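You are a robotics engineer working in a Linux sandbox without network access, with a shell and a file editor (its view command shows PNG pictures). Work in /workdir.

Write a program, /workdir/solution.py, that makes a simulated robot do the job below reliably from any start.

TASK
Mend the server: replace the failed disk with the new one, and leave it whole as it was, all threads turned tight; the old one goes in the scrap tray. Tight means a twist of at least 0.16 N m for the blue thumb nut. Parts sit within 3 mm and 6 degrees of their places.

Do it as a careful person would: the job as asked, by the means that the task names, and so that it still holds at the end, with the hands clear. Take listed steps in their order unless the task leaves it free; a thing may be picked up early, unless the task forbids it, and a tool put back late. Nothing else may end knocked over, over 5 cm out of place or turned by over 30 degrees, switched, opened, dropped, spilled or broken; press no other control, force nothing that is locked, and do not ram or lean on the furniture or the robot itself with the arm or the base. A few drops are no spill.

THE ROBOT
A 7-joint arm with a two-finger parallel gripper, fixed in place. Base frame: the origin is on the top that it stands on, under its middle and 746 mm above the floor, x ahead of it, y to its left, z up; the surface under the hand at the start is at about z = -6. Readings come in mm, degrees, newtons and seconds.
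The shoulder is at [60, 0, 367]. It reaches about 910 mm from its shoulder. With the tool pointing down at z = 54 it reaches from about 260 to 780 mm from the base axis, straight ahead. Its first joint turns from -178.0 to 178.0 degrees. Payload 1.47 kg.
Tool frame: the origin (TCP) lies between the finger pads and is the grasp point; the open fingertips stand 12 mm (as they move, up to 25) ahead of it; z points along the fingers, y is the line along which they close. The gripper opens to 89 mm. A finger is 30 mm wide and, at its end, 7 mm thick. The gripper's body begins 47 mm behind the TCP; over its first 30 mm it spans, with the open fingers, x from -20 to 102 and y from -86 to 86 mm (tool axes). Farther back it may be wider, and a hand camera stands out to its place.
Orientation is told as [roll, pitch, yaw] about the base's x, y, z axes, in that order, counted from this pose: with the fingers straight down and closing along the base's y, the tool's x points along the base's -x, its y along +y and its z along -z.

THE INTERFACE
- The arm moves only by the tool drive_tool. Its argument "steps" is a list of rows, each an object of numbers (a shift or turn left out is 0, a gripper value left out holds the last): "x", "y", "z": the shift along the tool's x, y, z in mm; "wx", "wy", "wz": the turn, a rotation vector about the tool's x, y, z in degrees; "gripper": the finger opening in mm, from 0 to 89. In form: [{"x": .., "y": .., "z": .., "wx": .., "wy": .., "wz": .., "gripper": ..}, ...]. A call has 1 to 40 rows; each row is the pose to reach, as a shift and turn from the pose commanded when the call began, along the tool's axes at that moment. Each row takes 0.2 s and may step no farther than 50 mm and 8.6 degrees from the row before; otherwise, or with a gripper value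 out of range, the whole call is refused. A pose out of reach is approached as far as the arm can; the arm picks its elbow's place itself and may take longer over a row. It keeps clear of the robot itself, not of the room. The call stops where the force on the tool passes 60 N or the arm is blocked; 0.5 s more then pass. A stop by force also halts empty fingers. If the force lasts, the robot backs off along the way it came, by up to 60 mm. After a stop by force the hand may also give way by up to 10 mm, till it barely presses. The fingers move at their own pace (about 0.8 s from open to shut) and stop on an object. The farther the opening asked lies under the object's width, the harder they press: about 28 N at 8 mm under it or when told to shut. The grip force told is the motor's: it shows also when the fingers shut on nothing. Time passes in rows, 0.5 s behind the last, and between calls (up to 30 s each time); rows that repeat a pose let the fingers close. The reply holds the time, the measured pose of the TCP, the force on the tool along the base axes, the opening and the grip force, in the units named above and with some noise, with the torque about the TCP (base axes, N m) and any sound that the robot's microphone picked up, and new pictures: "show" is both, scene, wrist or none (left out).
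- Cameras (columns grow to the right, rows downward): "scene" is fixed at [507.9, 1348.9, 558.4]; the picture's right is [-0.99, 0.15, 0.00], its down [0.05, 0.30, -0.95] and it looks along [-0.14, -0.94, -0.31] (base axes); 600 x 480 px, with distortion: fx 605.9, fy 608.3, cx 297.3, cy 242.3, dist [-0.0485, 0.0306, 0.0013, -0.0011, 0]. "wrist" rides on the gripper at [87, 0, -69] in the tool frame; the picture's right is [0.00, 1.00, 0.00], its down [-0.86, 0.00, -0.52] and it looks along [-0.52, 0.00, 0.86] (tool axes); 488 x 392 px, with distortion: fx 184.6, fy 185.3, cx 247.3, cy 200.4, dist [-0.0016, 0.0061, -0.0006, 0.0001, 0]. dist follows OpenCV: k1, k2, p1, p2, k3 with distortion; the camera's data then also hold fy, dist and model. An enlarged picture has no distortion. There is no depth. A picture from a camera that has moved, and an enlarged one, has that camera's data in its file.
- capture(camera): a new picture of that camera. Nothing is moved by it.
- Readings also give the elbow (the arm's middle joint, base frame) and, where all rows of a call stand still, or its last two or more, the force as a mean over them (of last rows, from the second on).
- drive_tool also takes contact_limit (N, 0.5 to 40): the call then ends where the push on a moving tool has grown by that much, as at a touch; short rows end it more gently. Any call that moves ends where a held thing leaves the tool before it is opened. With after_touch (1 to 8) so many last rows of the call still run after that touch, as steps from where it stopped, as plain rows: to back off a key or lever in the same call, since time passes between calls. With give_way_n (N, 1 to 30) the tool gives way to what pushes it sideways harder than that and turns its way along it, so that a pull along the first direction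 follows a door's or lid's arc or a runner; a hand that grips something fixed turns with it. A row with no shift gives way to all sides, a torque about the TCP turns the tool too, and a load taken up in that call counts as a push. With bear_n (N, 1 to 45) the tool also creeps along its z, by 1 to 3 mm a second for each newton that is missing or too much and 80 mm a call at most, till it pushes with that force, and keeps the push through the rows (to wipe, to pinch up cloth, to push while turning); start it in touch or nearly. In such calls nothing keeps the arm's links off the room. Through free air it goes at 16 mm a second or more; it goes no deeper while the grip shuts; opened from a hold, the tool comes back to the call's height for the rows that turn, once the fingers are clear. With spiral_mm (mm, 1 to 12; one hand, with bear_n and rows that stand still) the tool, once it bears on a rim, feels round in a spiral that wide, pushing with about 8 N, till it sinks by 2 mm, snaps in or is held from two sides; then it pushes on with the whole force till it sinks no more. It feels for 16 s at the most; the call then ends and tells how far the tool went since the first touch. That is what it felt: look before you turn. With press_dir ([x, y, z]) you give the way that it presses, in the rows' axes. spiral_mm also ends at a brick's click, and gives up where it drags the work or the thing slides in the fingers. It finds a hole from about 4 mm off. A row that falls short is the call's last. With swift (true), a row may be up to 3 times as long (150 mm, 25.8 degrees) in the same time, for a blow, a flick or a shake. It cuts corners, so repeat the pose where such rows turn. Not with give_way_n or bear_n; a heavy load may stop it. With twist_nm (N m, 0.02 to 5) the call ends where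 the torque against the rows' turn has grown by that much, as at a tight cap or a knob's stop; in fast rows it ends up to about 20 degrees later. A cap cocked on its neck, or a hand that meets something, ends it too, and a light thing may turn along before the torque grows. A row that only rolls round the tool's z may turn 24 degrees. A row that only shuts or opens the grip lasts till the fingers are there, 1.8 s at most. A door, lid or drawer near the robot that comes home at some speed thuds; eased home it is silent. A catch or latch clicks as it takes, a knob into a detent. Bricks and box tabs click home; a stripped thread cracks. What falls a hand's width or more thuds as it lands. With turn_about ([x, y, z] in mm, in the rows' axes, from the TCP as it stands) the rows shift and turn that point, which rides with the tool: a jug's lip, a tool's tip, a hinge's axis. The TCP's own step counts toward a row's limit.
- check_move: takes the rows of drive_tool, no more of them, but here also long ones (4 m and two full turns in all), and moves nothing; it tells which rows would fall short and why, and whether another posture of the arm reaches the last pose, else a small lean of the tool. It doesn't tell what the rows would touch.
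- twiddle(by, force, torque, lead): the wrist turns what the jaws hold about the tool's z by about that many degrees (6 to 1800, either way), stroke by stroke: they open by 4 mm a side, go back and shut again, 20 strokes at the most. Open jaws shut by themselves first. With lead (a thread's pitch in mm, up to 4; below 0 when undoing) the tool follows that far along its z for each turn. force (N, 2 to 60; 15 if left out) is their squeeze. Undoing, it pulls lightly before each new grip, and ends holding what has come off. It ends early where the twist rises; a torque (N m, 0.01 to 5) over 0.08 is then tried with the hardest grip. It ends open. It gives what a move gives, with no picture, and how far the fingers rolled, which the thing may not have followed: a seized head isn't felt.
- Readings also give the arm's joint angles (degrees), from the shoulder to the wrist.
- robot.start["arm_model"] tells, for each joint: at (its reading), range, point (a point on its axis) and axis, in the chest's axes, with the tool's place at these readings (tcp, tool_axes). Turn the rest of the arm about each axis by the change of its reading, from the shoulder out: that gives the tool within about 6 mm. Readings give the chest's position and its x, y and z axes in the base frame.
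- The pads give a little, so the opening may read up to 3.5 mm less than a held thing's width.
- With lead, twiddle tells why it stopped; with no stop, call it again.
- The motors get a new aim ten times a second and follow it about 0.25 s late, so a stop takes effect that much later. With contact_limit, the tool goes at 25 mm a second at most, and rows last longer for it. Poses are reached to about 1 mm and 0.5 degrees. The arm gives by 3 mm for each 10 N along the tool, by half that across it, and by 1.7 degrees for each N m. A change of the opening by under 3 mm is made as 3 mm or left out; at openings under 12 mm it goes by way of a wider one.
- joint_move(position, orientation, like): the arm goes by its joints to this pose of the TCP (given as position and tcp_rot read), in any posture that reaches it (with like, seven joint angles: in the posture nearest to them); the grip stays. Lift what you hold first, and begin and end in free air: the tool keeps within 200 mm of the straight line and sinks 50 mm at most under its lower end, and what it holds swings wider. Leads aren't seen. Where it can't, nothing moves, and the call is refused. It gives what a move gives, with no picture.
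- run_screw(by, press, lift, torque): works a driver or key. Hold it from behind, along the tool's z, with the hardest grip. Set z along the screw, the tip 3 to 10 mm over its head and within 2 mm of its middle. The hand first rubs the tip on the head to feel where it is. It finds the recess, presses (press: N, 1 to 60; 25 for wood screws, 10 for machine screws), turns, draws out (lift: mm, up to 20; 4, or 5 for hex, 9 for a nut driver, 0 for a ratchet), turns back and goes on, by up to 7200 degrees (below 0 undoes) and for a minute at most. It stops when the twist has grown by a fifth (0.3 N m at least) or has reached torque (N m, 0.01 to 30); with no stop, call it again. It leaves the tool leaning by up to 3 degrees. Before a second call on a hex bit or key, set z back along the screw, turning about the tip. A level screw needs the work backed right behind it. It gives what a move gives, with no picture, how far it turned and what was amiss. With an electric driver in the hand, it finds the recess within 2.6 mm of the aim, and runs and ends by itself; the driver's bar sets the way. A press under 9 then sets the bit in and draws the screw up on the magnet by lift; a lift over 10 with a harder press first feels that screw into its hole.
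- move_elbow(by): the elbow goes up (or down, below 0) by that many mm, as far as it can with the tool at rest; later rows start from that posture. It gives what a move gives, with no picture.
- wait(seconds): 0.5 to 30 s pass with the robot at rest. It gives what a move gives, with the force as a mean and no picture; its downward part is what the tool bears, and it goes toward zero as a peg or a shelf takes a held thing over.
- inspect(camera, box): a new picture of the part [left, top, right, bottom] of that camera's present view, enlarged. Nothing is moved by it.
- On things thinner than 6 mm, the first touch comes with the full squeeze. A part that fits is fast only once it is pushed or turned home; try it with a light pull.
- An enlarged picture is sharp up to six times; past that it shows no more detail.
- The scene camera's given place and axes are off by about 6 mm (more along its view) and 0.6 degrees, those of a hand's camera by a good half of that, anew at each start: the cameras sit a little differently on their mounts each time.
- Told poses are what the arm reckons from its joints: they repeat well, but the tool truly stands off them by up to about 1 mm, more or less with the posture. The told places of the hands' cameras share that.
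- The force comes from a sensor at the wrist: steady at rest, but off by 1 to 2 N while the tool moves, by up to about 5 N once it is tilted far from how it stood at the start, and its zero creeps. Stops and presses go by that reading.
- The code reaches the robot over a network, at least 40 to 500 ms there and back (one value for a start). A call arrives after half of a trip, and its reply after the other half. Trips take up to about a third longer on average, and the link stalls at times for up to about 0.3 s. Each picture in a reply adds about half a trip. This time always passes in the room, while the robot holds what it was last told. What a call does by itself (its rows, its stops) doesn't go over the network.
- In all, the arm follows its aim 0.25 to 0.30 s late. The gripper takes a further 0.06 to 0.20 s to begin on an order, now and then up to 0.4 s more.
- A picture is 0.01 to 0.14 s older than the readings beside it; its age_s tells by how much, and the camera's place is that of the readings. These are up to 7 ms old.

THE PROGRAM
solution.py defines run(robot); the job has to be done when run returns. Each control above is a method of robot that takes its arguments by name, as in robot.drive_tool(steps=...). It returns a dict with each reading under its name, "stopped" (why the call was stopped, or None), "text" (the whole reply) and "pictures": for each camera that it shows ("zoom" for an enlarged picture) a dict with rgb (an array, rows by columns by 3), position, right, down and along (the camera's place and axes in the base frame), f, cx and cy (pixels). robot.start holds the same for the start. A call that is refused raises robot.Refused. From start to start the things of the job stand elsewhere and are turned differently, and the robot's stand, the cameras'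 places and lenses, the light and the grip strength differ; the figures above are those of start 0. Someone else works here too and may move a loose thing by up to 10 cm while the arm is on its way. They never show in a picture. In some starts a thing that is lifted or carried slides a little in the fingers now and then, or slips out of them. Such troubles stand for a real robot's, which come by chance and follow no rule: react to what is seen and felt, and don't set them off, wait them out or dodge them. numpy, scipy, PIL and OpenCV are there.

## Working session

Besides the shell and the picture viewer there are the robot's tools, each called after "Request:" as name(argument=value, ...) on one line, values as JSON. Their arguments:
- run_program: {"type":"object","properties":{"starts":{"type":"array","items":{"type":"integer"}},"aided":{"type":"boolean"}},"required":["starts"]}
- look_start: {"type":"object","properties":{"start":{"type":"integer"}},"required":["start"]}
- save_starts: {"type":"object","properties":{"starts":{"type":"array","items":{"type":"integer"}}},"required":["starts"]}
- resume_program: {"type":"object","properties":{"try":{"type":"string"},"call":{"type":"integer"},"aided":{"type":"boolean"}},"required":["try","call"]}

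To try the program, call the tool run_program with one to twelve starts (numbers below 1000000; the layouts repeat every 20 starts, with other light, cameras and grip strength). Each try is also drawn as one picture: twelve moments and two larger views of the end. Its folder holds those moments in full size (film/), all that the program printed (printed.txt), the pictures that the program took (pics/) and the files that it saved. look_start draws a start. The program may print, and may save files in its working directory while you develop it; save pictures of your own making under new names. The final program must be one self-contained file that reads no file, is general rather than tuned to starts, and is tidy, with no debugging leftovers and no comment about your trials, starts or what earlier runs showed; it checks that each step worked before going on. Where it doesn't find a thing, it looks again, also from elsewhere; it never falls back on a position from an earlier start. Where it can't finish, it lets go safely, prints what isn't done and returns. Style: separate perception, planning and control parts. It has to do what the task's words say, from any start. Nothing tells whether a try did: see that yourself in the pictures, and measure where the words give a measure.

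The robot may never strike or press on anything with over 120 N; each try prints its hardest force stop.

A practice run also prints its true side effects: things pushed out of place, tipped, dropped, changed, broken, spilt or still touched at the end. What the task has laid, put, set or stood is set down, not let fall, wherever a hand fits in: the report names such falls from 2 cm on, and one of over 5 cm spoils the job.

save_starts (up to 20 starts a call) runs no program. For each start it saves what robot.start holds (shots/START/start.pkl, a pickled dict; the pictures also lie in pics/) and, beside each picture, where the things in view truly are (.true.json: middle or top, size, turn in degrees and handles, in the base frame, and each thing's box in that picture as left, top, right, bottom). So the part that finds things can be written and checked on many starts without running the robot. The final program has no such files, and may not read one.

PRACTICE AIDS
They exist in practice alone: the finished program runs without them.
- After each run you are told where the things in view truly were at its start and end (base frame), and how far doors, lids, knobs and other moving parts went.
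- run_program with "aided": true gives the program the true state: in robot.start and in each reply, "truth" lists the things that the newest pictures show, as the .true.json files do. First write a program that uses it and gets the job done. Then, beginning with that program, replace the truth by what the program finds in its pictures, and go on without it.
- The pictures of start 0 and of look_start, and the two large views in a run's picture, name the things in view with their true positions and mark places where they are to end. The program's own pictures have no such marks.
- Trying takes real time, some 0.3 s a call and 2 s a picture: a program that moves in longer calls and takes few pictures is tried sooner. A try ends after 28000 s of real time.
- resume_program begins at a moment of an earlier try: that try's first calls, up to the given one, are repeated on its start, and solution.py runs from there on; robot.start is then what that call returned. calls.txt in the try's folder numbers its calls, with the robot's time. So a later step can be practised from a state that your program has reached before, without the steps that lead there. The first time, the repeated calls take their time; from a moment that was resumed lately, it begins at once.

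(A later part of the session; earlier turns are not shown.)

```bash
cd /workdir && ls src dev && wc -l src/* /tmp/src_ctx5/* && cat src/00_head.py src/10_shapes.py
```

```text
dev:
base.py
build.sh
cal2.pkl
cal4.pkl
cal5.pkl
debug.py
drops.py
e1.py
e10.py
e11.py
e2.py
e3.py
e4.py
e5.py
e6.py
e7.py
e8.py
e9.py
ed.py
hunt_src.py
lib.py
mk.sh
mont.py
rect.py
show.py
sum.py
t1.py
t10.py
t11.py
t12.py
t13.py
t13.sh
t14.py
t2.py
t3.py
t4.py
t5.py
t6.py
t7.py
t8.py
t9.py
tight.py
x1.py
x2.py
x3.py
x4.py

src:
00_head.py
10_shapes.py
20_perception.py
30_planning.py
40_control.py
50_job.py
    83 src/00_head.py
   264 src/10_shapes.py
   378 src/20_perception.py
   290 src/30_planning.py
   170 src/40_control.py
   629 src/50_job.py
    75 /tmp/src_ctx5/00_head.py
   230 /tmp/src_ctx5/10_shapes.py
   300 /tmp/src_ctx5/20_perception.py
   129 /tmp/src_ctx5/30_planning.py
   170 /tmp/src_ctx5/40_control.py
   628 /tmp/src_ctx5/50_job.py
  3346 total
"""Mend the server: open it, swap the failed disk for the new one, and close it again.

The file has five parts: geometry, the shapes of the things, perception, planning and
control.  Lengths are in mm and angles in degrees; a pose is a 4 x 4 matrix.
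"""
from collections import namedtuple
from itertools import combinations, product

import cv2
import numpy as np
from scipy.optimize import least_squares
from scipy.spatial.transform import Rotation


class Trouble(Exception):
    """A step did not work out; it may be tried again."""


# ======================================================================================
# Geometry
# ======================================================================================

def pose(x=0.0, y=0.0, z=0.0, rx=0.0, ry=0.0, rz=0.0):
    """The pose with this shift and this rotation vector."""
    result = np.eye(4)
    result[:3, :3] = Rotation.from_rotvec([rx, ry, rz], degrees=True).as_matrix()
    result[:3, 3] = x, y, z
    return result


def poses(steps):
    """Many poses at once, from rows of a shift and a rotation vector."""
    result = np.tile(np.eye(4), (len(steps), 1, 1))
    result[:, :3, :3] = Rotation.from_rotvec(steps[:, 3:], degrees=True).as_matrix()
    result[:, :3, 3] = steps[:, :3]
    return result


def inverse(frame):
    return np.linalg.inv(frame)


def offset(frame, other):
    """Shift and rotation vector that lead from one pose to the other, in the first one's axes."""
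    step = inverse(frame) @ other
    return np.r_[step[:3, 3], Rotation.from_matrix(step[:3, :3]).as_rotvec(degrees=True)]


def carry(frame, points):
    """Points given in a frame, in the axes that the frame is given in."""
    return np.asarray(points, float) @ frame[:3, :3].T + frame[:3, 3]


def heading(frame):
    """Where the frame's x axis points, seen from above."""
    return np.degrees(np.arctan2(-frame[0, 1], frame[1, 1])) + (180 if frame[2, 2] < 0 else 0)


def bearing(vector):
    return np.degrees(np.arctan2(vector[1], vector[0]))


def lean(frame):
    """How far the frame's z axis is from pointing up."""
    return np.degrees(np.arccos(np.clip(frame[2, 2], -1, 1)))


def upright(frame):
    return pose(*frame[:3, 3], rz=heading(frame))


def raised(frame, by):
    return pose(z=by) @ frame


def wrap(angle, period=360.0):
    return (angle + period / 2) % period - period / 2


def unit(vectors):
    return vectors / (np.linalg.norm(vectors, axis=-1, keepdims=True) + 1e-12)


# ======================================================================================
# Shapes: what the things look like.  Each has its origin under its middle, z up.
# ======================================================================================

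# How the colour (r, g, b) changes on crossing an edge inward.
ANY = (0.0, 0.0, 0.0)
LIGHTER = (0.58, 0.58, 0.58)
DARKER = (-0.58, -0.58, -0.58)


class Shape:
    """Edges, coloured spots and solids of a thing, in its own frame."""

    def __init__(self, period=180, aliases=()):
        self.period = period                 # its outline is the same after this turn (0: round)
        self.aliases = aliases               # moves after which it looks much the same
        self.edges = np.zeros((0, 12))       # point, direction, inward direction, colour change
        self.spots = []                      # (colour, points)
        self.solids = []                     # (low corner, high corner, is an upright cylinder)
        self.posts = []                      # cylinders whose outline shows: x, y, radius, z0, z1

    def add(self, points, along, inward, change):
        columns = np.broadcast_arrays(points, along, inward, change)
        self.edges = np.vstack([self.edges, np.hstack(columns)])

    def line(self, start, end, inward=(0, 0, 0), change=ANY, step=3.0):
        start, end = np.array(start, float), np.array(end, float)
        count = max(1, int(np.linalg.norm(end - start) / step))
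        shares = (np.arange(count)[:, None] + 0.5) / count
        self.add(start + shares * (end - start), unit(end - start), inward, change)

    def rectangle(self, x, y, z, length, width, change=ANY, step=3.0):
        a, b = length / 2, width / 2
        for side in (-1, 1):
            self.line((x - a, y + side * b, z), (x + a, y + side * b, z), (0, -side, 0), change, step)
            self.line((x + side * a, y - b, z), (x + side * a, y + b, z), (-side, 0, 0), change, step)

    def ring(self, x, y, z, radius, change=ANY, count=24):
        angle = np.arange(count) * 2 * np.pi / count
        out = np.c_[np.cos(angle), np.sin(angle), 0 * angle]
        self.add((x, y, z) + radius * out, np.cross((0, 0, 1), out), -out, change)

    def paint(self, colour, xs, ys, zs):
        self.spots.append((colour, np.array(list(product(xs, ys, zs)), float)))

    def box(self, x, y, length, width, z0, z1):
        low, high = (x - length / 2, y - width / 2, z0), (x + length / 2, y + width / 2, z1)
        self.solids.append((np.array(low), np.array(high), False))

    def walls(self, length, width, thickness, height):
        for side in (-1, 1):
            self.box(0, side * (width - thickness) / 2, length, thickness, 0, height)
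            self.box(side * (length - thickness) / 2, 0, thickness, width, 0, height)

    def cylinder(self, x, y, radius, z0, z1):
        low, high = (x - radius, y - radius, z0), (x + radius, y + radius, z1)
        self.solids.append((np.array(low), np.array(high), True))

    def bounds(self):
        return (np.min([solid[0] for solid in self.solids], axis=0),
                np.max([solid[1] for solid in self.solids], axis=0))

    def middle(self):
        return np.mean(self.bounds(), axis=0)

    def edges_from(self, eye):
        """All edges, with the outlines of the cylinders as they show from this point."""
        outlines = Shape()
        for x, y, radius, z0, z1 in self.posts:
            toward = np.array([eye[0] - x, eye[1] - y, 0.0])
            near = radius / max(np.linalg.norm(toward), 1.01 * radius)
            for side in (-1, 1):
                out = near * unit(toward) + side * np.sqrt(1 - near ** 2) * np.cross((0, 0, 1), unit(toward))
                outlines.line((x, y, z0) + radius * out, (x, y, z1) + radius * out, step=1.5)
        return np.vstack([self.edges, outlines.edges])

    def hides(self, points, eye, margin):
        """Which points the solids, grown by the margin, hide from the eye."""
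        ray = eye - points + 1e-9
        hidden = np.zeros(len(points), bool)
        for low, high, is_round in self.solids:
            ends = (low - margin - points) / ray, (high + margin - points) / ray
            enter, leave = np.minimum(*ends).max(1).clip(0), np.maximum(*ends).min(1).clip(None, 1)
            if is_round:
                start, flat = points[:, :2] - (low + high)[:2] / 2, ray[:, :2]
                square = (flat ** 2).sum(1)
                middle = -(start * flat).sum(1) / square
                miss = ((start + middle[:, None] * flat) ** 2).sum(1)
                half = np.sqrt((((high[0] - low[0]) / 2 + margin) ** 2 - miss).clip(0) / square)
                enter, leave = np.maximum(enter, middle - half), np.minimum(leave, middle + half)
            hidden |= enter < leave
        return hidden


STUDS = (-58.0, 58.0)                        # along the server's x
SLOTS = (-36.0, -12.0, 12.0, 36.0)
STUD_TOP = 160.0
DISK_SEAT, BAR_SEAT, FAN_SEAT, HOOD_SEAT, NUT_SEAT = 14.0, 122.0, 132.0, 84.0, 148.0
NUT_HEIGHT, DISK_HEIGHT, MAT_HEIGHT = 14.0, 108.0, 6.0
FINGER_WIDTH = 30.0


def hood_shape():
    shape = Shape(aliases=[pose(x) for x in (-12, -6, 6, 12)])
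    shape.walls(148, 86, 2, 64)
    shape.box(0, 0, 148, 86, 62, 64)
    shape.box(0, 0, 52, 14, 64, 81)
    shape.rectangle(0, 0, 64, 148, 86)
    shape.rectangle(0, 0, 0, 148, 86, step=5)
    for x, y in product((-74, 74), (-43, 43)):
        shape.line((x, y, 0), (x, y, 64), step=5)
    for x, y in product(np.arange(-45, 46, 6), (-26, 26)):
        shape.rectangle(x, y, 64, 2.8, 20, DARKER, step=9)
    for x in STUDS:
        shape.ring(x, 0, 64, 3.25, DARKER, count=16)
    shape.paint('grey', (-68, -52, 52, 68), (-34, -22, 22, 34), [64])
    shape.paint('grey', (-50, 0, 50), (-20, 20), [0])
    return shape


def fan_shape():
    shape = Shape()
    shape.box(0, 0, 96, 48, 0, 14)
    shape.box(0, 0, 134, 24, 0, 14)
    for end, side, z in product((-1, 1), (-1, 1), (0, 14)):
        shape.line((end * 5, side * 24, z), (end * 43, side * 24, z))
        shape.line((end * 49, side * 12, z), (end * 65, side * 12, z))
        shape.line((end * 67, 0, z), (end * 67, side * 10, z), step=2)
    for end in (-1, 1):
        shape.ring(end * 24, 0, 14, 6.3, LIGHTER)
        shape.ring(end * 24, 0, 14, 8.45)
        for z in (0, 14):
            shape.ring(end * 24, 0, z, 21.85)
            shape.ring(end * 58, 0, z, 3.25, count=16)
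        for side, way in product((-1, 1), repeat=2):     # the struts under the hub
            shape.line((end * 24 + 2 * way, 1.5 * side, 0), (end * 24 + 9 * way, 1.5 * side, 0),
                       (0, -side, 0), DARKER, step=2)
            shape.line((end * 24 + 1.5 * side, 2 * way, 0), (end * 24 + 1.5 * side, 9 * way, 0),
                       (-side, 0, 0), DARKER, step=2)
    shape.paint('grey', (-50, -24, 0, 24, 50), (-7, 7), (0, 14))
    return shape


def bar_shape():
    shape = Shape()
    shape.box(0, 0, 134, 24, 2, 10)
    shape.box(0, 0, 96, 22, 0, 2)
    for z in (2, 10):
        for side in (-1, 1):
            shape.line((-65, side * 12, z), (65, side * 12, z), step=4)
            shape.line((side * 67, -10, z), (side * 67, 10, z), step=1.5)
            shape.ring(side * 58, 0, z, 3.25, count=16)
    shape.rectangle(0, 0, 0, 96, 22, DARKER)
    shape.paint('yellow', np.arange(-60, 61, 15), (-8, 8), [10])
    shape.paint('yellow', (-63, -53, 53, 63), (-8, 8), [2])
    shape.paint('grey', np.arange(-40, 41, 20), (-6, 6), [0])
    return shape


def nut_shape():
    shape = Shape(period=0)
    shape.cylinder(0, 0, 12.42, 3, NUT_HEIGHT)
    shape.cylinder(0, 0, 6, 0, 3)
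    shape.ring(0, 0, NUT_HEIGHT, 12.42, count=50)
    shape.ring(0, 0, 3, 12.42, count=38)
    shape.ring(0, 0, NUT_HEIGHT, 2.8, count=16)
    shape.paint('blue', (-7, 7), (-7, 0, 7), [NUT_HEIGHT])
    shape.paint('blue', (-8.8, 8.8), (-8.8, 8.8), (5, 8.5, 12))
    return shape


def disk_shape(colour, tint=ANY):
    """A disk with its light face toward x.  Cap and tags have a colour; the foot is keyed."""
    shape = Shape(aliases=[pose(rz=180)])
    shape.box(0, 0, 7, 70, 0, 107.7)
    for side, change in ((-1, tint), (1, DARKER)):
        shape.line((side * 3.5, -33, 107.7), (side * 3.5, 33, 107.7))
        shape.line((-2.7, side * 35, 107.7), (2.7, side * 35, 107.7), step=0.8)
        shape.line((side * 3.5, -33, 100), (side * 3.5, 33, 100), step=6)
        for way in (-1, 1):
            shape.line((way * 3.5, side * 35, 3), (way * 3.5, side * 35, 106), step=4)
            shape.line((side * 4.4, -21, 89 + 8 * way), (side * 4.4, 21, 89 + 8 * way), (0, 0, -way), change)
            shape.line((side * 4.4, 22 * way, 82), (side * 4.4, 22 * way, 96), (0, -way, 0), change)
    shape.line((3.5, -33, 4.3), (3.5, 33, 4.3), (0, 0, 1), LIGHTER)
    shape.line((3.5, -33, 0), (3.5, 33, 0), step=4)
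    shape.line((-3.5, -22, 4), (-3.5, 11, 4))
    shape.line((-3.5, 13, 0), (-3.5, 33, 0))
    angle = np.radians(np.arange(-70, 71, 7))
    out = np.c_[0 * angle, np.sin(angle), -np.cos(angle)]
    shape.add((-4.2, 0, 68.5) + 14.3 * out, np.cross((1, 0, 0), out), -out, LIGHTER)
    shape.paint(colour, [0], (-30, -22, 22, 30), [DISK_HEIGHT])
    shape.paint(colour, (-3.5, 3.5), np.arange(-28, 29, 8), [104])
    return shape


def tray_shape():
    shape = Shape()
    shape.walls(106, 140, 3, 30)
    shape.rectangle(0, 0, 30, 106, 140, step=4)
    shape.rectangle(0, 0, 30, 100, 134, step=8)
    shape.rectangle(0, 0, 0, 106, 140, step=8)
    shape.paint('red', (-46, 46), np.arange(-60, 61, 20), [30])
    return shape


def stud_shape(places=(0.0,), foot=NUT_SEAT + 2):
    shape = Shape(period=0)
    for x in places:
        shape.cylinder(x, 0, 2.55, 0, STUD_TOP - 1.1)
        shape.ring(x, 0, STUD_TOP, 1.48, count=16)
        shape.ring(x, 0, STUD_TOP - 1.1, 2.55, count=8)
        shape.posts.append((x, 0, 2.55, foot, STUD_TOP - 2))
    return shape


def case_shape():
    shape = stud_shape(STUDS, foot=125)
    shape.period = 180
    shape.walls(148, 86, 2.5, HOOD_SEAT)
    shape.box(0, 0, 158, 96, 0, 22)          # with the brackets that it stands in
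    shape.rectangle(0, 0, HOOD_SEAT, 148, 86)
    return shape


def mat_shape():
    shape = Shape()
    shape.box(0, 0, 660, 280, -MAT_HEIGHT, 0)
    shape.rectangle(0, 0, 0, 660, 280, step=12)
    shape.paint('green', np.arange(-315, 316, 70), (-125, 125), [0])
    return shape


def block_shape(*boxes):
    """Something that is only ever in the way."""
    shape = Shape()
    for box in boxes:
        shape.box(*box)
    return shape


def stand_shape():
    return block_shape((0, -31, 20, 18, 0, 28), (0, 31, 20, 18, 0, 28))


def hand_shape(opening, whole=True):
    """Fingers, knuckles and body in the tool's frame; the whole hand also has wrist and camera."""
    shape, tip = Shape(), fingertip(opening)
    inner, outer = opening / 2, 59 + opening / 3
    for side in (-1, 1):
        shape.box(0, side * (inner + 6.5), FINGER_WIDTH, 13, tip - 55, tip)
        shape.box(0, side * (inner + outer) / 2, 36, outer - inner, -95, tip - 44)
    shape.box(0, 0, 68, 112, -95, -47)
    if whole:
        shape.box(-10, 0, 104, 112, -215, -80)
        shape.box(0, 0, 200, 130, -310, -215)
        shape.box(72, 0, 76, 36, -138, -58)
    return shape


def fingertip(opening):
    """How far the fingertips stand ahead of the TCP."""
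    return float(np.interp(opening, (36, 48, 70, 89), (24, 23, 18, 12)))
```

```bash
cd /workdir && cat src/20_perception.py
```

```text
# ======================================================================================
# Perception: pictures in, poses out
# ======================================================================================

# Middle hue, how far the hue may be off, and least saturation.
COLOURS = {'blue': (213, 26, 0.3), 'yellow': (50, 18, 0.5), 'red': (-2, 24, 0.36),
           'green': (135, 50, 0.14), 'deep green': (130, 35, 0.32)}

# How far a thing may be from where it is expected: shifts and turns in its own axes.
RESTING = (6, 6, 0.3, 0.1, 0.1, 6)
LOOSE = (6, 6, 5, 3, 3, 6)
TUMBLED = (3, 3, 3, 1, 1, 1)
UNKNOWN = (9, 9, 9, 9, 9, 9)
ON_STUD = (0.3, 0.3, 3, 0.3, 0.3, 0.1)
GRIPPED = (2, 0.5, 2, 0.3, 2, 0.5)
GRIPPED_ROUND = (1, 0.5, 0.7, 0.3, 1, 0.1)

FOUND = 0.68                                 # the least support of a fit that is believed
PLAIN = 0.88                                 # the support that leaves no doubt

Fit = namedtuple('Fit', 'pose support')      # support: share of the edges that were found
Match = namedtuple('Match', 'points normals pixels weights scale')


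def colour_mask(rgb, colour):
    """Which of these pixels have the named colour."""
    hsv = cv2.cvtColor(np.asarray(rgb, np.float32).reshape(1, -1, 3) / 255, cv2.COLOR_RGB2HSV)
    hue, saturation, value = np.moveaxis(hsv.reshape(np.shape(rgb)), -1, 0)
    if colour == 'grey':
        return (saturation < 0.38) | (value < 0.1)
    middle, spread, least = COLOURS[colour]
    return (abs(wrap(hue - middle)) < spread) & (saturation > least) & (value > 0.07)


class View:
    """A picture with its camera; `screens` are the (shape, pose) of what may be in the way."""

    def __init__(self, picture, mount=np.eye(4), screens=()):
        self.rgb = cv2.GaussianBlur(np.asarray(picture['rgb'], np.float32), (0, 0), 0.9)
        self.focal = picture['f']
        self.centre = np.array([picture['cx'], picture['cy']]) - 0.5
        self.told = pose(*picture['position'])
        axes = np.array([picture['right'], picture['down'], picture['along']]).T
        self.told[:3, :3] = Rotation.from_matrix(axes).as_matrix()
        self.camera = self.told @ mount
        self.screens = list(screens)

    def pixels(self, local):
        """Where points given in the camera's frame show."""
        return self.centre + self.focal * local[..., :2] / np.maximum(local[..., 2:], 1.0)

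    def project(self, points):
        return self.pixels(carry(inverse(self.camera), points))

    def on_level(self, pixels, z):
        """The points at this height that show at these pixels."""
        flat = (np.atleast_2d(pixels) - self.centre) / self.focal
        rays = np.c_[flat, np.ones(len(flat))] @ self.camera[:3, :3].T
        eye = self.camera[:3, 3]
        return eye + rays * (z - eye[2]) / np.minimum(rays[:, 2:], -1e-3)

    def holds(self, pixels):
        return ((pixels > 2) & (pixels < np.array(self.rgb.shape[1::-1]) - 3)).all(-1)

    def sample(self, pixels, image=None):
        """The picture's values (or those of an image like it) at a table of pixels."""
        pixels = np.asarray(pixels, np.float32)
        border = cv2.BORDER_REPLICATE if image is None else cv2.BORDER_CONSTANT
        return cv2.remap(self.rgb if image is None else image, pixels, None, cv2.INTER_LINEAR,
                         borderMode=border)

    def shows(self, shape, place, points):
        """Which points of a shape are in the picture and not hidden."""
        eye, world = self.camera[:3, 3], carry(place, points)
        seen = self.holds(self.project(world)) & ~shape.hides(points, carry(inverse(place), eye), -0.15)
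        lifted = world + 3 * unit(eye - world)       # clear of whatever the thing lies on
        for other, where in self.screens:
            if other is not shape:
                back = inverse(where)
                seen &= ~other.hides(carry(back, lifted), carry(back, eye), 0.8)
        return seen

    def grain(self, blur):
        """The way that edges run at each pixel, as cosine and sine of twice their angle."""
        across, down = (cv2.Sobel(self.rgb, -1, *order) / (8 * (self.rgb.mean(2, keepdims=True) + 40))
                        for order in ((1, 0), (0, 1)))
        power = (across ** 2 + down ** 2).sum(2, keepdims=True)
        field = np.dstack([(across ** 2 - down ** 2).sum(2), (2 * across * down).sum(2)])
        field = cv2.GaussianBlur(field / (power + 0.03 ** 2), (0, 0), blur) * max(1.0, blur / 1.5)
        return field / np.maximum(1, np.linalg.norm(field, axis=2, keepdims=True))

    def visible_edges(self, shape, place):
        edges = shape.edges_from(carry(inverse(place), self.camera[:3, 3]))
        return edges[self.shows(shape, place, edges[:, :3])]

    def trace(self, edges, place):
        """Pixels, inward normals and pixels per mm of a shape's edges."""
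        frame = inverse(self.camera) @ place
        local = carry(frame, edges[:, :3])
        pixels = self.pixels(local)
        along = unit(self.pixels(carry(frame, edges[:, :3] + 0.1 * edges[:, 3:6])) - pixels)
        inward = self.pixels(carry(frame, edges[:, :3] + 0.1 * edges[:, 6:9])) - pixels
        normals = along[:, ::-1] * (1, -1)
        normals[(normals * inward).sum(1) < 0] *= -1
        return pixels, normals, self.focal / np.maximum(local[:, 2], 1.0)


def match_edges(view, edges, place, reach):
    """For each edge point, the likeliest edge in the picture within about `reach` mm across it."""
    pixels, normals, scale = view.trace(edges, place)
    span = np.maximum(reach * scale, 1.5)
    steps = np.arange(-int(span.max()) - 3, int(span.max()) + 4)
    line = pixels[:, None] + steps[:, None] * normals[:, None]
    aside = (normals[:, ::-1] * (1, -1))[:, None]
    profile = np.mean([view.sample(line + k * aside) for k in (-1.5, 0, 1.5)], axis=0)
    slope = np.gradient(profile, axis=1) / (profile.mean((1, 2), keepdims=True) + 40)
    change = edges[:, None, 9:]
    strength = np.where(change.any(2), (slope * change).sum(2), np.linalg.norm(slope, axis=2)).clip(0)
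    left, middle, right = strength[:, :-2], strength[:, 1:-1], strength[:, 2:]
    at = steps[1:-1] + (0.5 * (right - left) / np.maximum(2 * middle - left - right, 1e-9)).clip(-1, 1)
    sharp = np.linalg.norm(slope - cv2.blur(slope, (13, 1)), axis=2)[:, 1:-1] > 0.012    # unlike a shadow's
    clear = ((middle >= left) & (middle > right) & (middle > 0.018) & sharp) * middle / (middle + 0.05)
    merit = clear * (1 - (at / (1.3 * span[:, None])) ** 2).clip(0)
    best = np.arange(len(edges)), merit.argmax(1)
    weights = clear[best] * (merit[best] > 0)
    return Match(edges[:, :3], normals, pixels + at[best][:, None] * normals, weights, scale)


def misfit(view, match, frame):
    """How far (mm) each edge lies from its match, with the shape at `frame` before the camera."""
    return ((view.pixels(carry(frame, match.points)) - match.pixels) * match.normals).sum(1) / match.scale


def refine(views, shape, guess, slack, reach=2.5):
    """Fit a shape's edges to pictures.  `slack` tells how far the guess may be off, for the
    three shifts and three turns in the shape's own axes."""
    def errors(place):
        return np.concatenate([misfit(view, match, inverse(view.camera) @ place) for view, match in matches])

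    place, stiffness = guess, np.diag(1 / np.square(slack))
    for width in (reach, reach, 0.6 * reach, 1.0, 0.7, 0.6):
        visible = [(view, view.visible_edges(shape, place)) for view in views]
        matches = [(view, match_edges(view, edges, place, width)) for view, edges in visible if len(edges) >= 12]
        if not matches:
            return Fit(guess, 0.0)
        clearness = np.concatenate([match.weights for _, match in matches])
        width = max(width, 1.2 / np.median(matches[0][1].scale))
        for _ in range(3):
            error = errors(place)
            slopes = np.array([errors(place @ step) - error for step in NUDGES]).T / NUDGE
            weights = clearness / (1 + (error / (0.4 * width)) ** 2) * 1500 / len(error)
            pull = slopes.T @ (weights * error) + stiffness @ offset(guess, place)
            place = place @ pose(*-np.linalg.solve(slopes.T * weights @ slopes + stiffness, pull))
    return Fit(place, np.mean((clearness > 0) & (abs(errors(place)) < 0.8 * width)))


NUDGE = 0.01
NUDGES = [pose(*step) for step in NUDGE * np.eye(6)]


def colour_share(view, shape, place):
    """The share of a shape's visible spots that have their colour."""
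    hits = []
    for colour, points in shape.spots:
        points = points[view.shows(shape, place, points)]
        if len(points):
            hits.extend(colour_mask(view.sample(view.project(carry(place, points))[None]), colour)[0])
    return np.mean(hits) if hits else 1.0


def search(view, shape, guess, radius, turn, count=6):
    """The likeliest poses of a shape within this distance and turn of a guess, at its height."""
    low, high = shape.bounds()
    scale = view.focal / np.linalg.norm(carry(guess, (0, 0, high[2])) - view.camera[:3, 3])
    step = max(min(radius / 12, 2.0), 1.2 / scale)
    grain = view.grain(0.7 * step * scale)
    masks = {colour: colour_mask(view.rgb, colour).astype(np.float32) for colour, _ in shape.spots}
    turn = min(turn, shape.period / 2)
    angles = np.linspace(-turn, turn, 1 + 2 * int(np.radians(turn) * max(high[:2]) / (1.5 * step) + 0.5))
    tiles = int(np.ceil(radius / 40))
    centres = (2 * np.arange(tiles) + 1 - tiles) * radius / tiles
    fine = np.arange(-radius / tiles, radius / tiles, step)
    shifts = np.array([(x, y, 0) for x, y in product(fine, fine)])
    moved = (shifts @ view.camera[:3, :3])[:, None].astype(np.float32)
    ranked = []
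    for x, y, angle in product(centres, centres, angles):
        place = pose(*guess[:3, 3] + (x, y, 0), rz=angle) @ pose(*-guess[:3, 3]) @ guess
        frame = inverse(view.camera) @ place
        tint = sum(view.sample(view.pixels(carry(frame, points) + moved), masks[colour]).mean(1)
                   for colour, points in shape.spots) / max(len(shape.spots), 1)
        if tiles > 1 and shape.spots and tint.max() < 0.2:
            continue
        eye = inverse(frame)[:3, 3]
        edges = shape.edges_from(eye)
        edges = edges[~shape.hides(edges[:, :3], eye, -0.15)]
        edges = edges[np.linspace(0, len(edges) - 1, min(len(edges), 110)).astype(int)]
        normals = view.trace(edges, place)[1]
        doubled = np.c_[normals[:, 0] ** 2 - normals[:, 1] ** 2, 2 * normals[:, 0] * normals[:, 1]]
        met = view.sample(view.pixels(carry(frame, edges[:, :3]).astype(np.float32) + moved), grain)
        score = met.reshape(len(shifts), -1) @ doubled.ravel() / len(edges) + 0.4 * tint
        ranked += [(score[k], pose(*shifts[k]) @ place) for k in np.argsort(-score)[:12]]
    chosen = []
    for _, place in sorted(ranked, key=lambda entry: -entry[0]):
        if all(np.linalg.norm(carry(place, low) - carry(other, low)) > 2.5 * step for other in chosen):
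            chosen.append(place)
            if len(chosen) == count:
                break
    return chosen


def best_of(fits):
    return max(fits, key=lambda fit: fit.support)


def locate(view, shape, guess, slack, radius=8, turn=6):
    """The best fit of a shape near a guess.  The wider the search, the more its colour counts."""
    def fitted(start):
        place, support = refine([view], shape, start, slack)
        return Fit(place, support * min(1.0, (0.4 if radius > 12 else 0.8) + colour_share(view, shape, place)))

    fit = best_of(map(fitted, [guess] + (search(view, shape, guess, radius, turn) if radius else [])))
    return best_of([fit] + [fitted(fit.pose @ alias) for alias in shape.aliases])


def locate_among(view, shape, guesses, slack, radius, turn):
    """The best fit near any of the guesses; one that lies askew to them has to be clearly better."""
    fit = best_of(locate(view, shape, guess, slack, radius, turn) for guess in guesses)
    if fit.support >= PLAIN:
        return fit
    askew = locate(view, shape, fit.pose, LOOSE)
    return askew if askew.support > fit.support + 0.1 else fit


def likeness(view, shape, places, blur):
    """How well a picture, blurred by so many mm, shows a shape at each of many poses."""
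    def spread(points):
        """Rays and pixels of points at each pose, and whether they face the camera."""
        local = turns @ points.T.astype(np.float32) + shifts
        rays = local[:, :2] / np.maximum(local[:, 2:], 1)
        pixels = rays.transpose(0, 2, 1) * np.float32(view.focal) + view.centre.astype(np.float32)
        return rays, pixels, np.array([~shape.hides(points, middle + 400 * way, -0.15) for way in ways])[nearest]

    frames, middle = (inverse(view.camera) @ places).astype(np.float32), shape.middle()
    turns, shifts = frames[:, :3, :3], frames[:, :3, 3:]
    ways = unit(np.array([way for way in product((-3, -1, 0, 1, 3), repeat=3) if 3 in np.abs(way)]))
    nearest = (np.einsum('nij,ni->nj', turns, turns @ middle + shifts[..., 0]) @ ways.T).argmin(1)
    sigma = max(0.7 * blur * view.focal / np.median(abs(shifts[:, 2])), 0.5)

    count = int(min(len(shape.edges), 60 + 300 / blur ** 2))
    edges = shape.edges[np.linspace(0, len(shape.edges) - 1, count).astype(int)].astype(np.float32)
    rays, pixels, facing = spread(edges[:, :3])
    along = turns @ edges[:, 3:6].T
    across, down = (along[:, :2] - rays * along[:, 2:]).transpose(1, 0, 2)
    length = np.hypot(across, down) + 1e-6
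    grain = view.sample(pixels, view.grain(sigma))
    met = (grain[..., 0] * (down ** 2 - across ** 2) - grain[..., 1] * 2 * across * down) / length
    shares = edges[:, 3:6] ** 2
    weights = facing * (shares @ (1 / (shares.mean(0) + 0.05)))      # edges along x, y and z count alike
    score = (met * weights).sum(1) / ((length * weights).sum(1) + count / 2)

    hits, spots = 0, 1
    for colour, points in shape.spots:
        _, pixels, facing = spread(points)
        mask = cv2.GaussianBlur(colour_mask(view.rgb, colour).astype(np.float32), (0, 0), sigma)
        hits, spots = hits + (view.sample(pixels, mask) * facing).sum(1), spots + facing.sum(1)
    return score + 0.4 * hits / spots


def sift(views, shape, places, count=20):
    """The likeliest few poses, found by thinning out many and shaking the rest ever more finely."""
    def scores(places, blur):
        seen = np.any([view.shows(Shape(), np.eye(4), (places @ middle)[:, :3, 3]) for view in views], axis=0)
        return seen * np.concatenate([sum(likeness(view, shape, some, blur) for view in views)
                                      for some in np.array_split(places, len(places) // 30000 + 1)])

    random, middle, brood = np.random.default_rng(0), pose(*shape.middle()), 12
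    score = scores(places, 7)
    for blur, keep in zip(np.geomspace(7, 1, 14), np.geomspace(4800, 120, 14).astype(int)):
        steps = random.normal(0, 0.6 * blur, (keep * brood, 6)) * random.integers(0, 2, (keep * brood, 6))
        steps[::brood] = 0
        places = places[np.argsort(-score)[:keep]].repeat(brood, 0) @ middle @ poses(steps) @ inverse(middle)
        score = scores(places, blur).reshape(keep, brood)
        places, score = places[brood * np.arange(keep) + score.argmax(1)], score.max(1)
    chosen, corners = [], shape.bounds()
    for place in places[np.argsort(-score)]:
        if all(abs(carry(place, corners) - carry(other, corners)).max() > 6 for other in chosen):
            chosen.append(place)
    return chosen[:count]


def locate_anywhere(views, shape, places):
    """The best fit of a shape to several pictures, out of a great many poses."""
    def weighed(start):
        place = refine(views, shape, start, UNKNOWN, 4).pose
        counts = [len(view.visible_edges(shape, place)) + 1 for view in views]
        supports = [refine([view], shape, place, TUMBLED, 1.5).support * min(1, 0.5 + colour_share(view, shape, place))
                    for view in views]
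        support = np.average(supports, weights=counts)
        return (support - 0.45) * np.sqrt(sum(counts)), Fit(place, support)

    def best(starts):
        return max(map(weighed, starts), key=lambda entry: entry[0])[1]

    place = best(sift(views, shape, places)).pose
    return best([place] + [place @ alias for alias in shape.aliases])


def calibrate(views, shape, places):
    """How the hand camera truly sits on its mount, from views of one thing that stood still.
    Gives the correction, the thing's pose and the misfit that is left (mm)."""
    matches = [match_edges(view, view.visible_edges(shape, place), place, 0.6)
               for view, place in zip(views, places)]

    def errors(change):
        mount, place = pose(*change[:6]), places[-1] @ pose(*change[6:])
        return np.concatenate([misfit(view, match, inverse(view.told @ mount) @ place) * np.sqrt(match.weights)
                               for view, match in zip(views, matches)] + [change[:3] / 8, change[3:6]])

    best = least_squares(errors, np.zeros(12))
    return pose(*best.x[:6]), places[-1] @ pose(*best.x[6:]), np.std(best.fun)


def spot_server(view):
    """Poses of the server that pairs of blue nuts over a green mat suggest, likeliest first."""
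    count, _, stats, centres = cv2.connectedComponentsWithStats(colour_mask(view.rgb, 'blue').astype(np.uint8))
    eye, height = view.camera[:3, 3], NUT_SEAT + 10
    blobs = []
    for k in range(1, count):
        point = view.on_level(centres[k], height)[0]
        size = np.sqrt(stats[k, cv2.CC_STAT_AREA]) * ((point - eye) @ view.camera[:3, 2]) / view.focal
        if 9 < size < 36:
            blobs.append((point, size))
    around = np.array([(x, y, 0) for x in range(-200, 201, 40) for y in (-100, -70, 70, 100)])
    ranked = []
    for (one, size), (other, other_size) in combinations(blobs, 2):
        apart = abs(np.linalg.norm(one - other) - (STUDS[1] - STUDS[0]))
        place = pose(*(one + other)[:2] / 2, rz=bearing(one - other))
        if apart < 35 and 300 < np.hypot(*place[:2, 3]) < 760:
            green = colour_mask(view.sample(view.project(carry(place, around))[None]), 'green').mean()
            if green > 0.25:
                ranked.append((apart / 20 + abs(size - other_size) / 8 - 3 * green, place))
    return [place for _, place in sorted(ranked, key=lambda entry: entry[0])]


def locate_hood(view, server):
    """The hood of a roughly known server, while neither its height nor the camera is sure."""
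    shape, slack = hood_shape(), (9, 9, 9, 1, 1, 4)
    fit = best_of(locate(view, shape, server @ pose(z=HOOD_SEAT + rise), slack, 16, 5) for rise in range(-20, 21, 8))
    return locate(view, shape, fit.pose, slack)


def locate_held(view, shape, guess, tool):
    """The fit of a shape between the fingers, where it may have slid or swivelled."""
    slack = GRIPPED if shape.period else GRIPPED_ROUND
    fit = refine([view], shape, guess, slack)
    if fit.support >= PLAIN:
        return fit
    pivot = tool @ pose(z=15)
    slid = [pivot @ pose(x, 0, z, ry=turn) @ inverse(pivot) @ guess
            for x, z, turn in product((-5, 0, 5), (-3, 0, 3, 6, 9), (-10, -5, 0, 5, 10))]
    best = best_of(refine([view], shape, start, GRIPPED) for start in slid + [guess @ alias for alias in shape.aliases])
    return refine([view], shape, best.pose, GRIPPED) if best.support > fit.support + 0.05 else fit


def clutter(view, points):
    """Which of these points of a plain top are unlike the rest in colour or brightness."""
    rgb = view.sample(view.project(points)[None])[0] + 10
    seen = view.shows(Shape(), np.eye(4), points)
    ratio = np.log(rgb / np.median(rgb[seen] if seen.any() else rgb, axis=0))
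    return seen & ((abs(ratio.mean(1)) > 0.8) | (np.ptp(ratio, axis=1) > 0.35))


def failed_slots(view, server):
    """The slots whose disk has a red cap."""
    shares = [colour_share(view, disk_shape('red'), server @ pose(x, 0, DISK_SEAT)) for x in SLOTS]
    return [x for x, share in zip(SLOTS, shares) if share > max(0.3, 0.6 * max(shares))]
```

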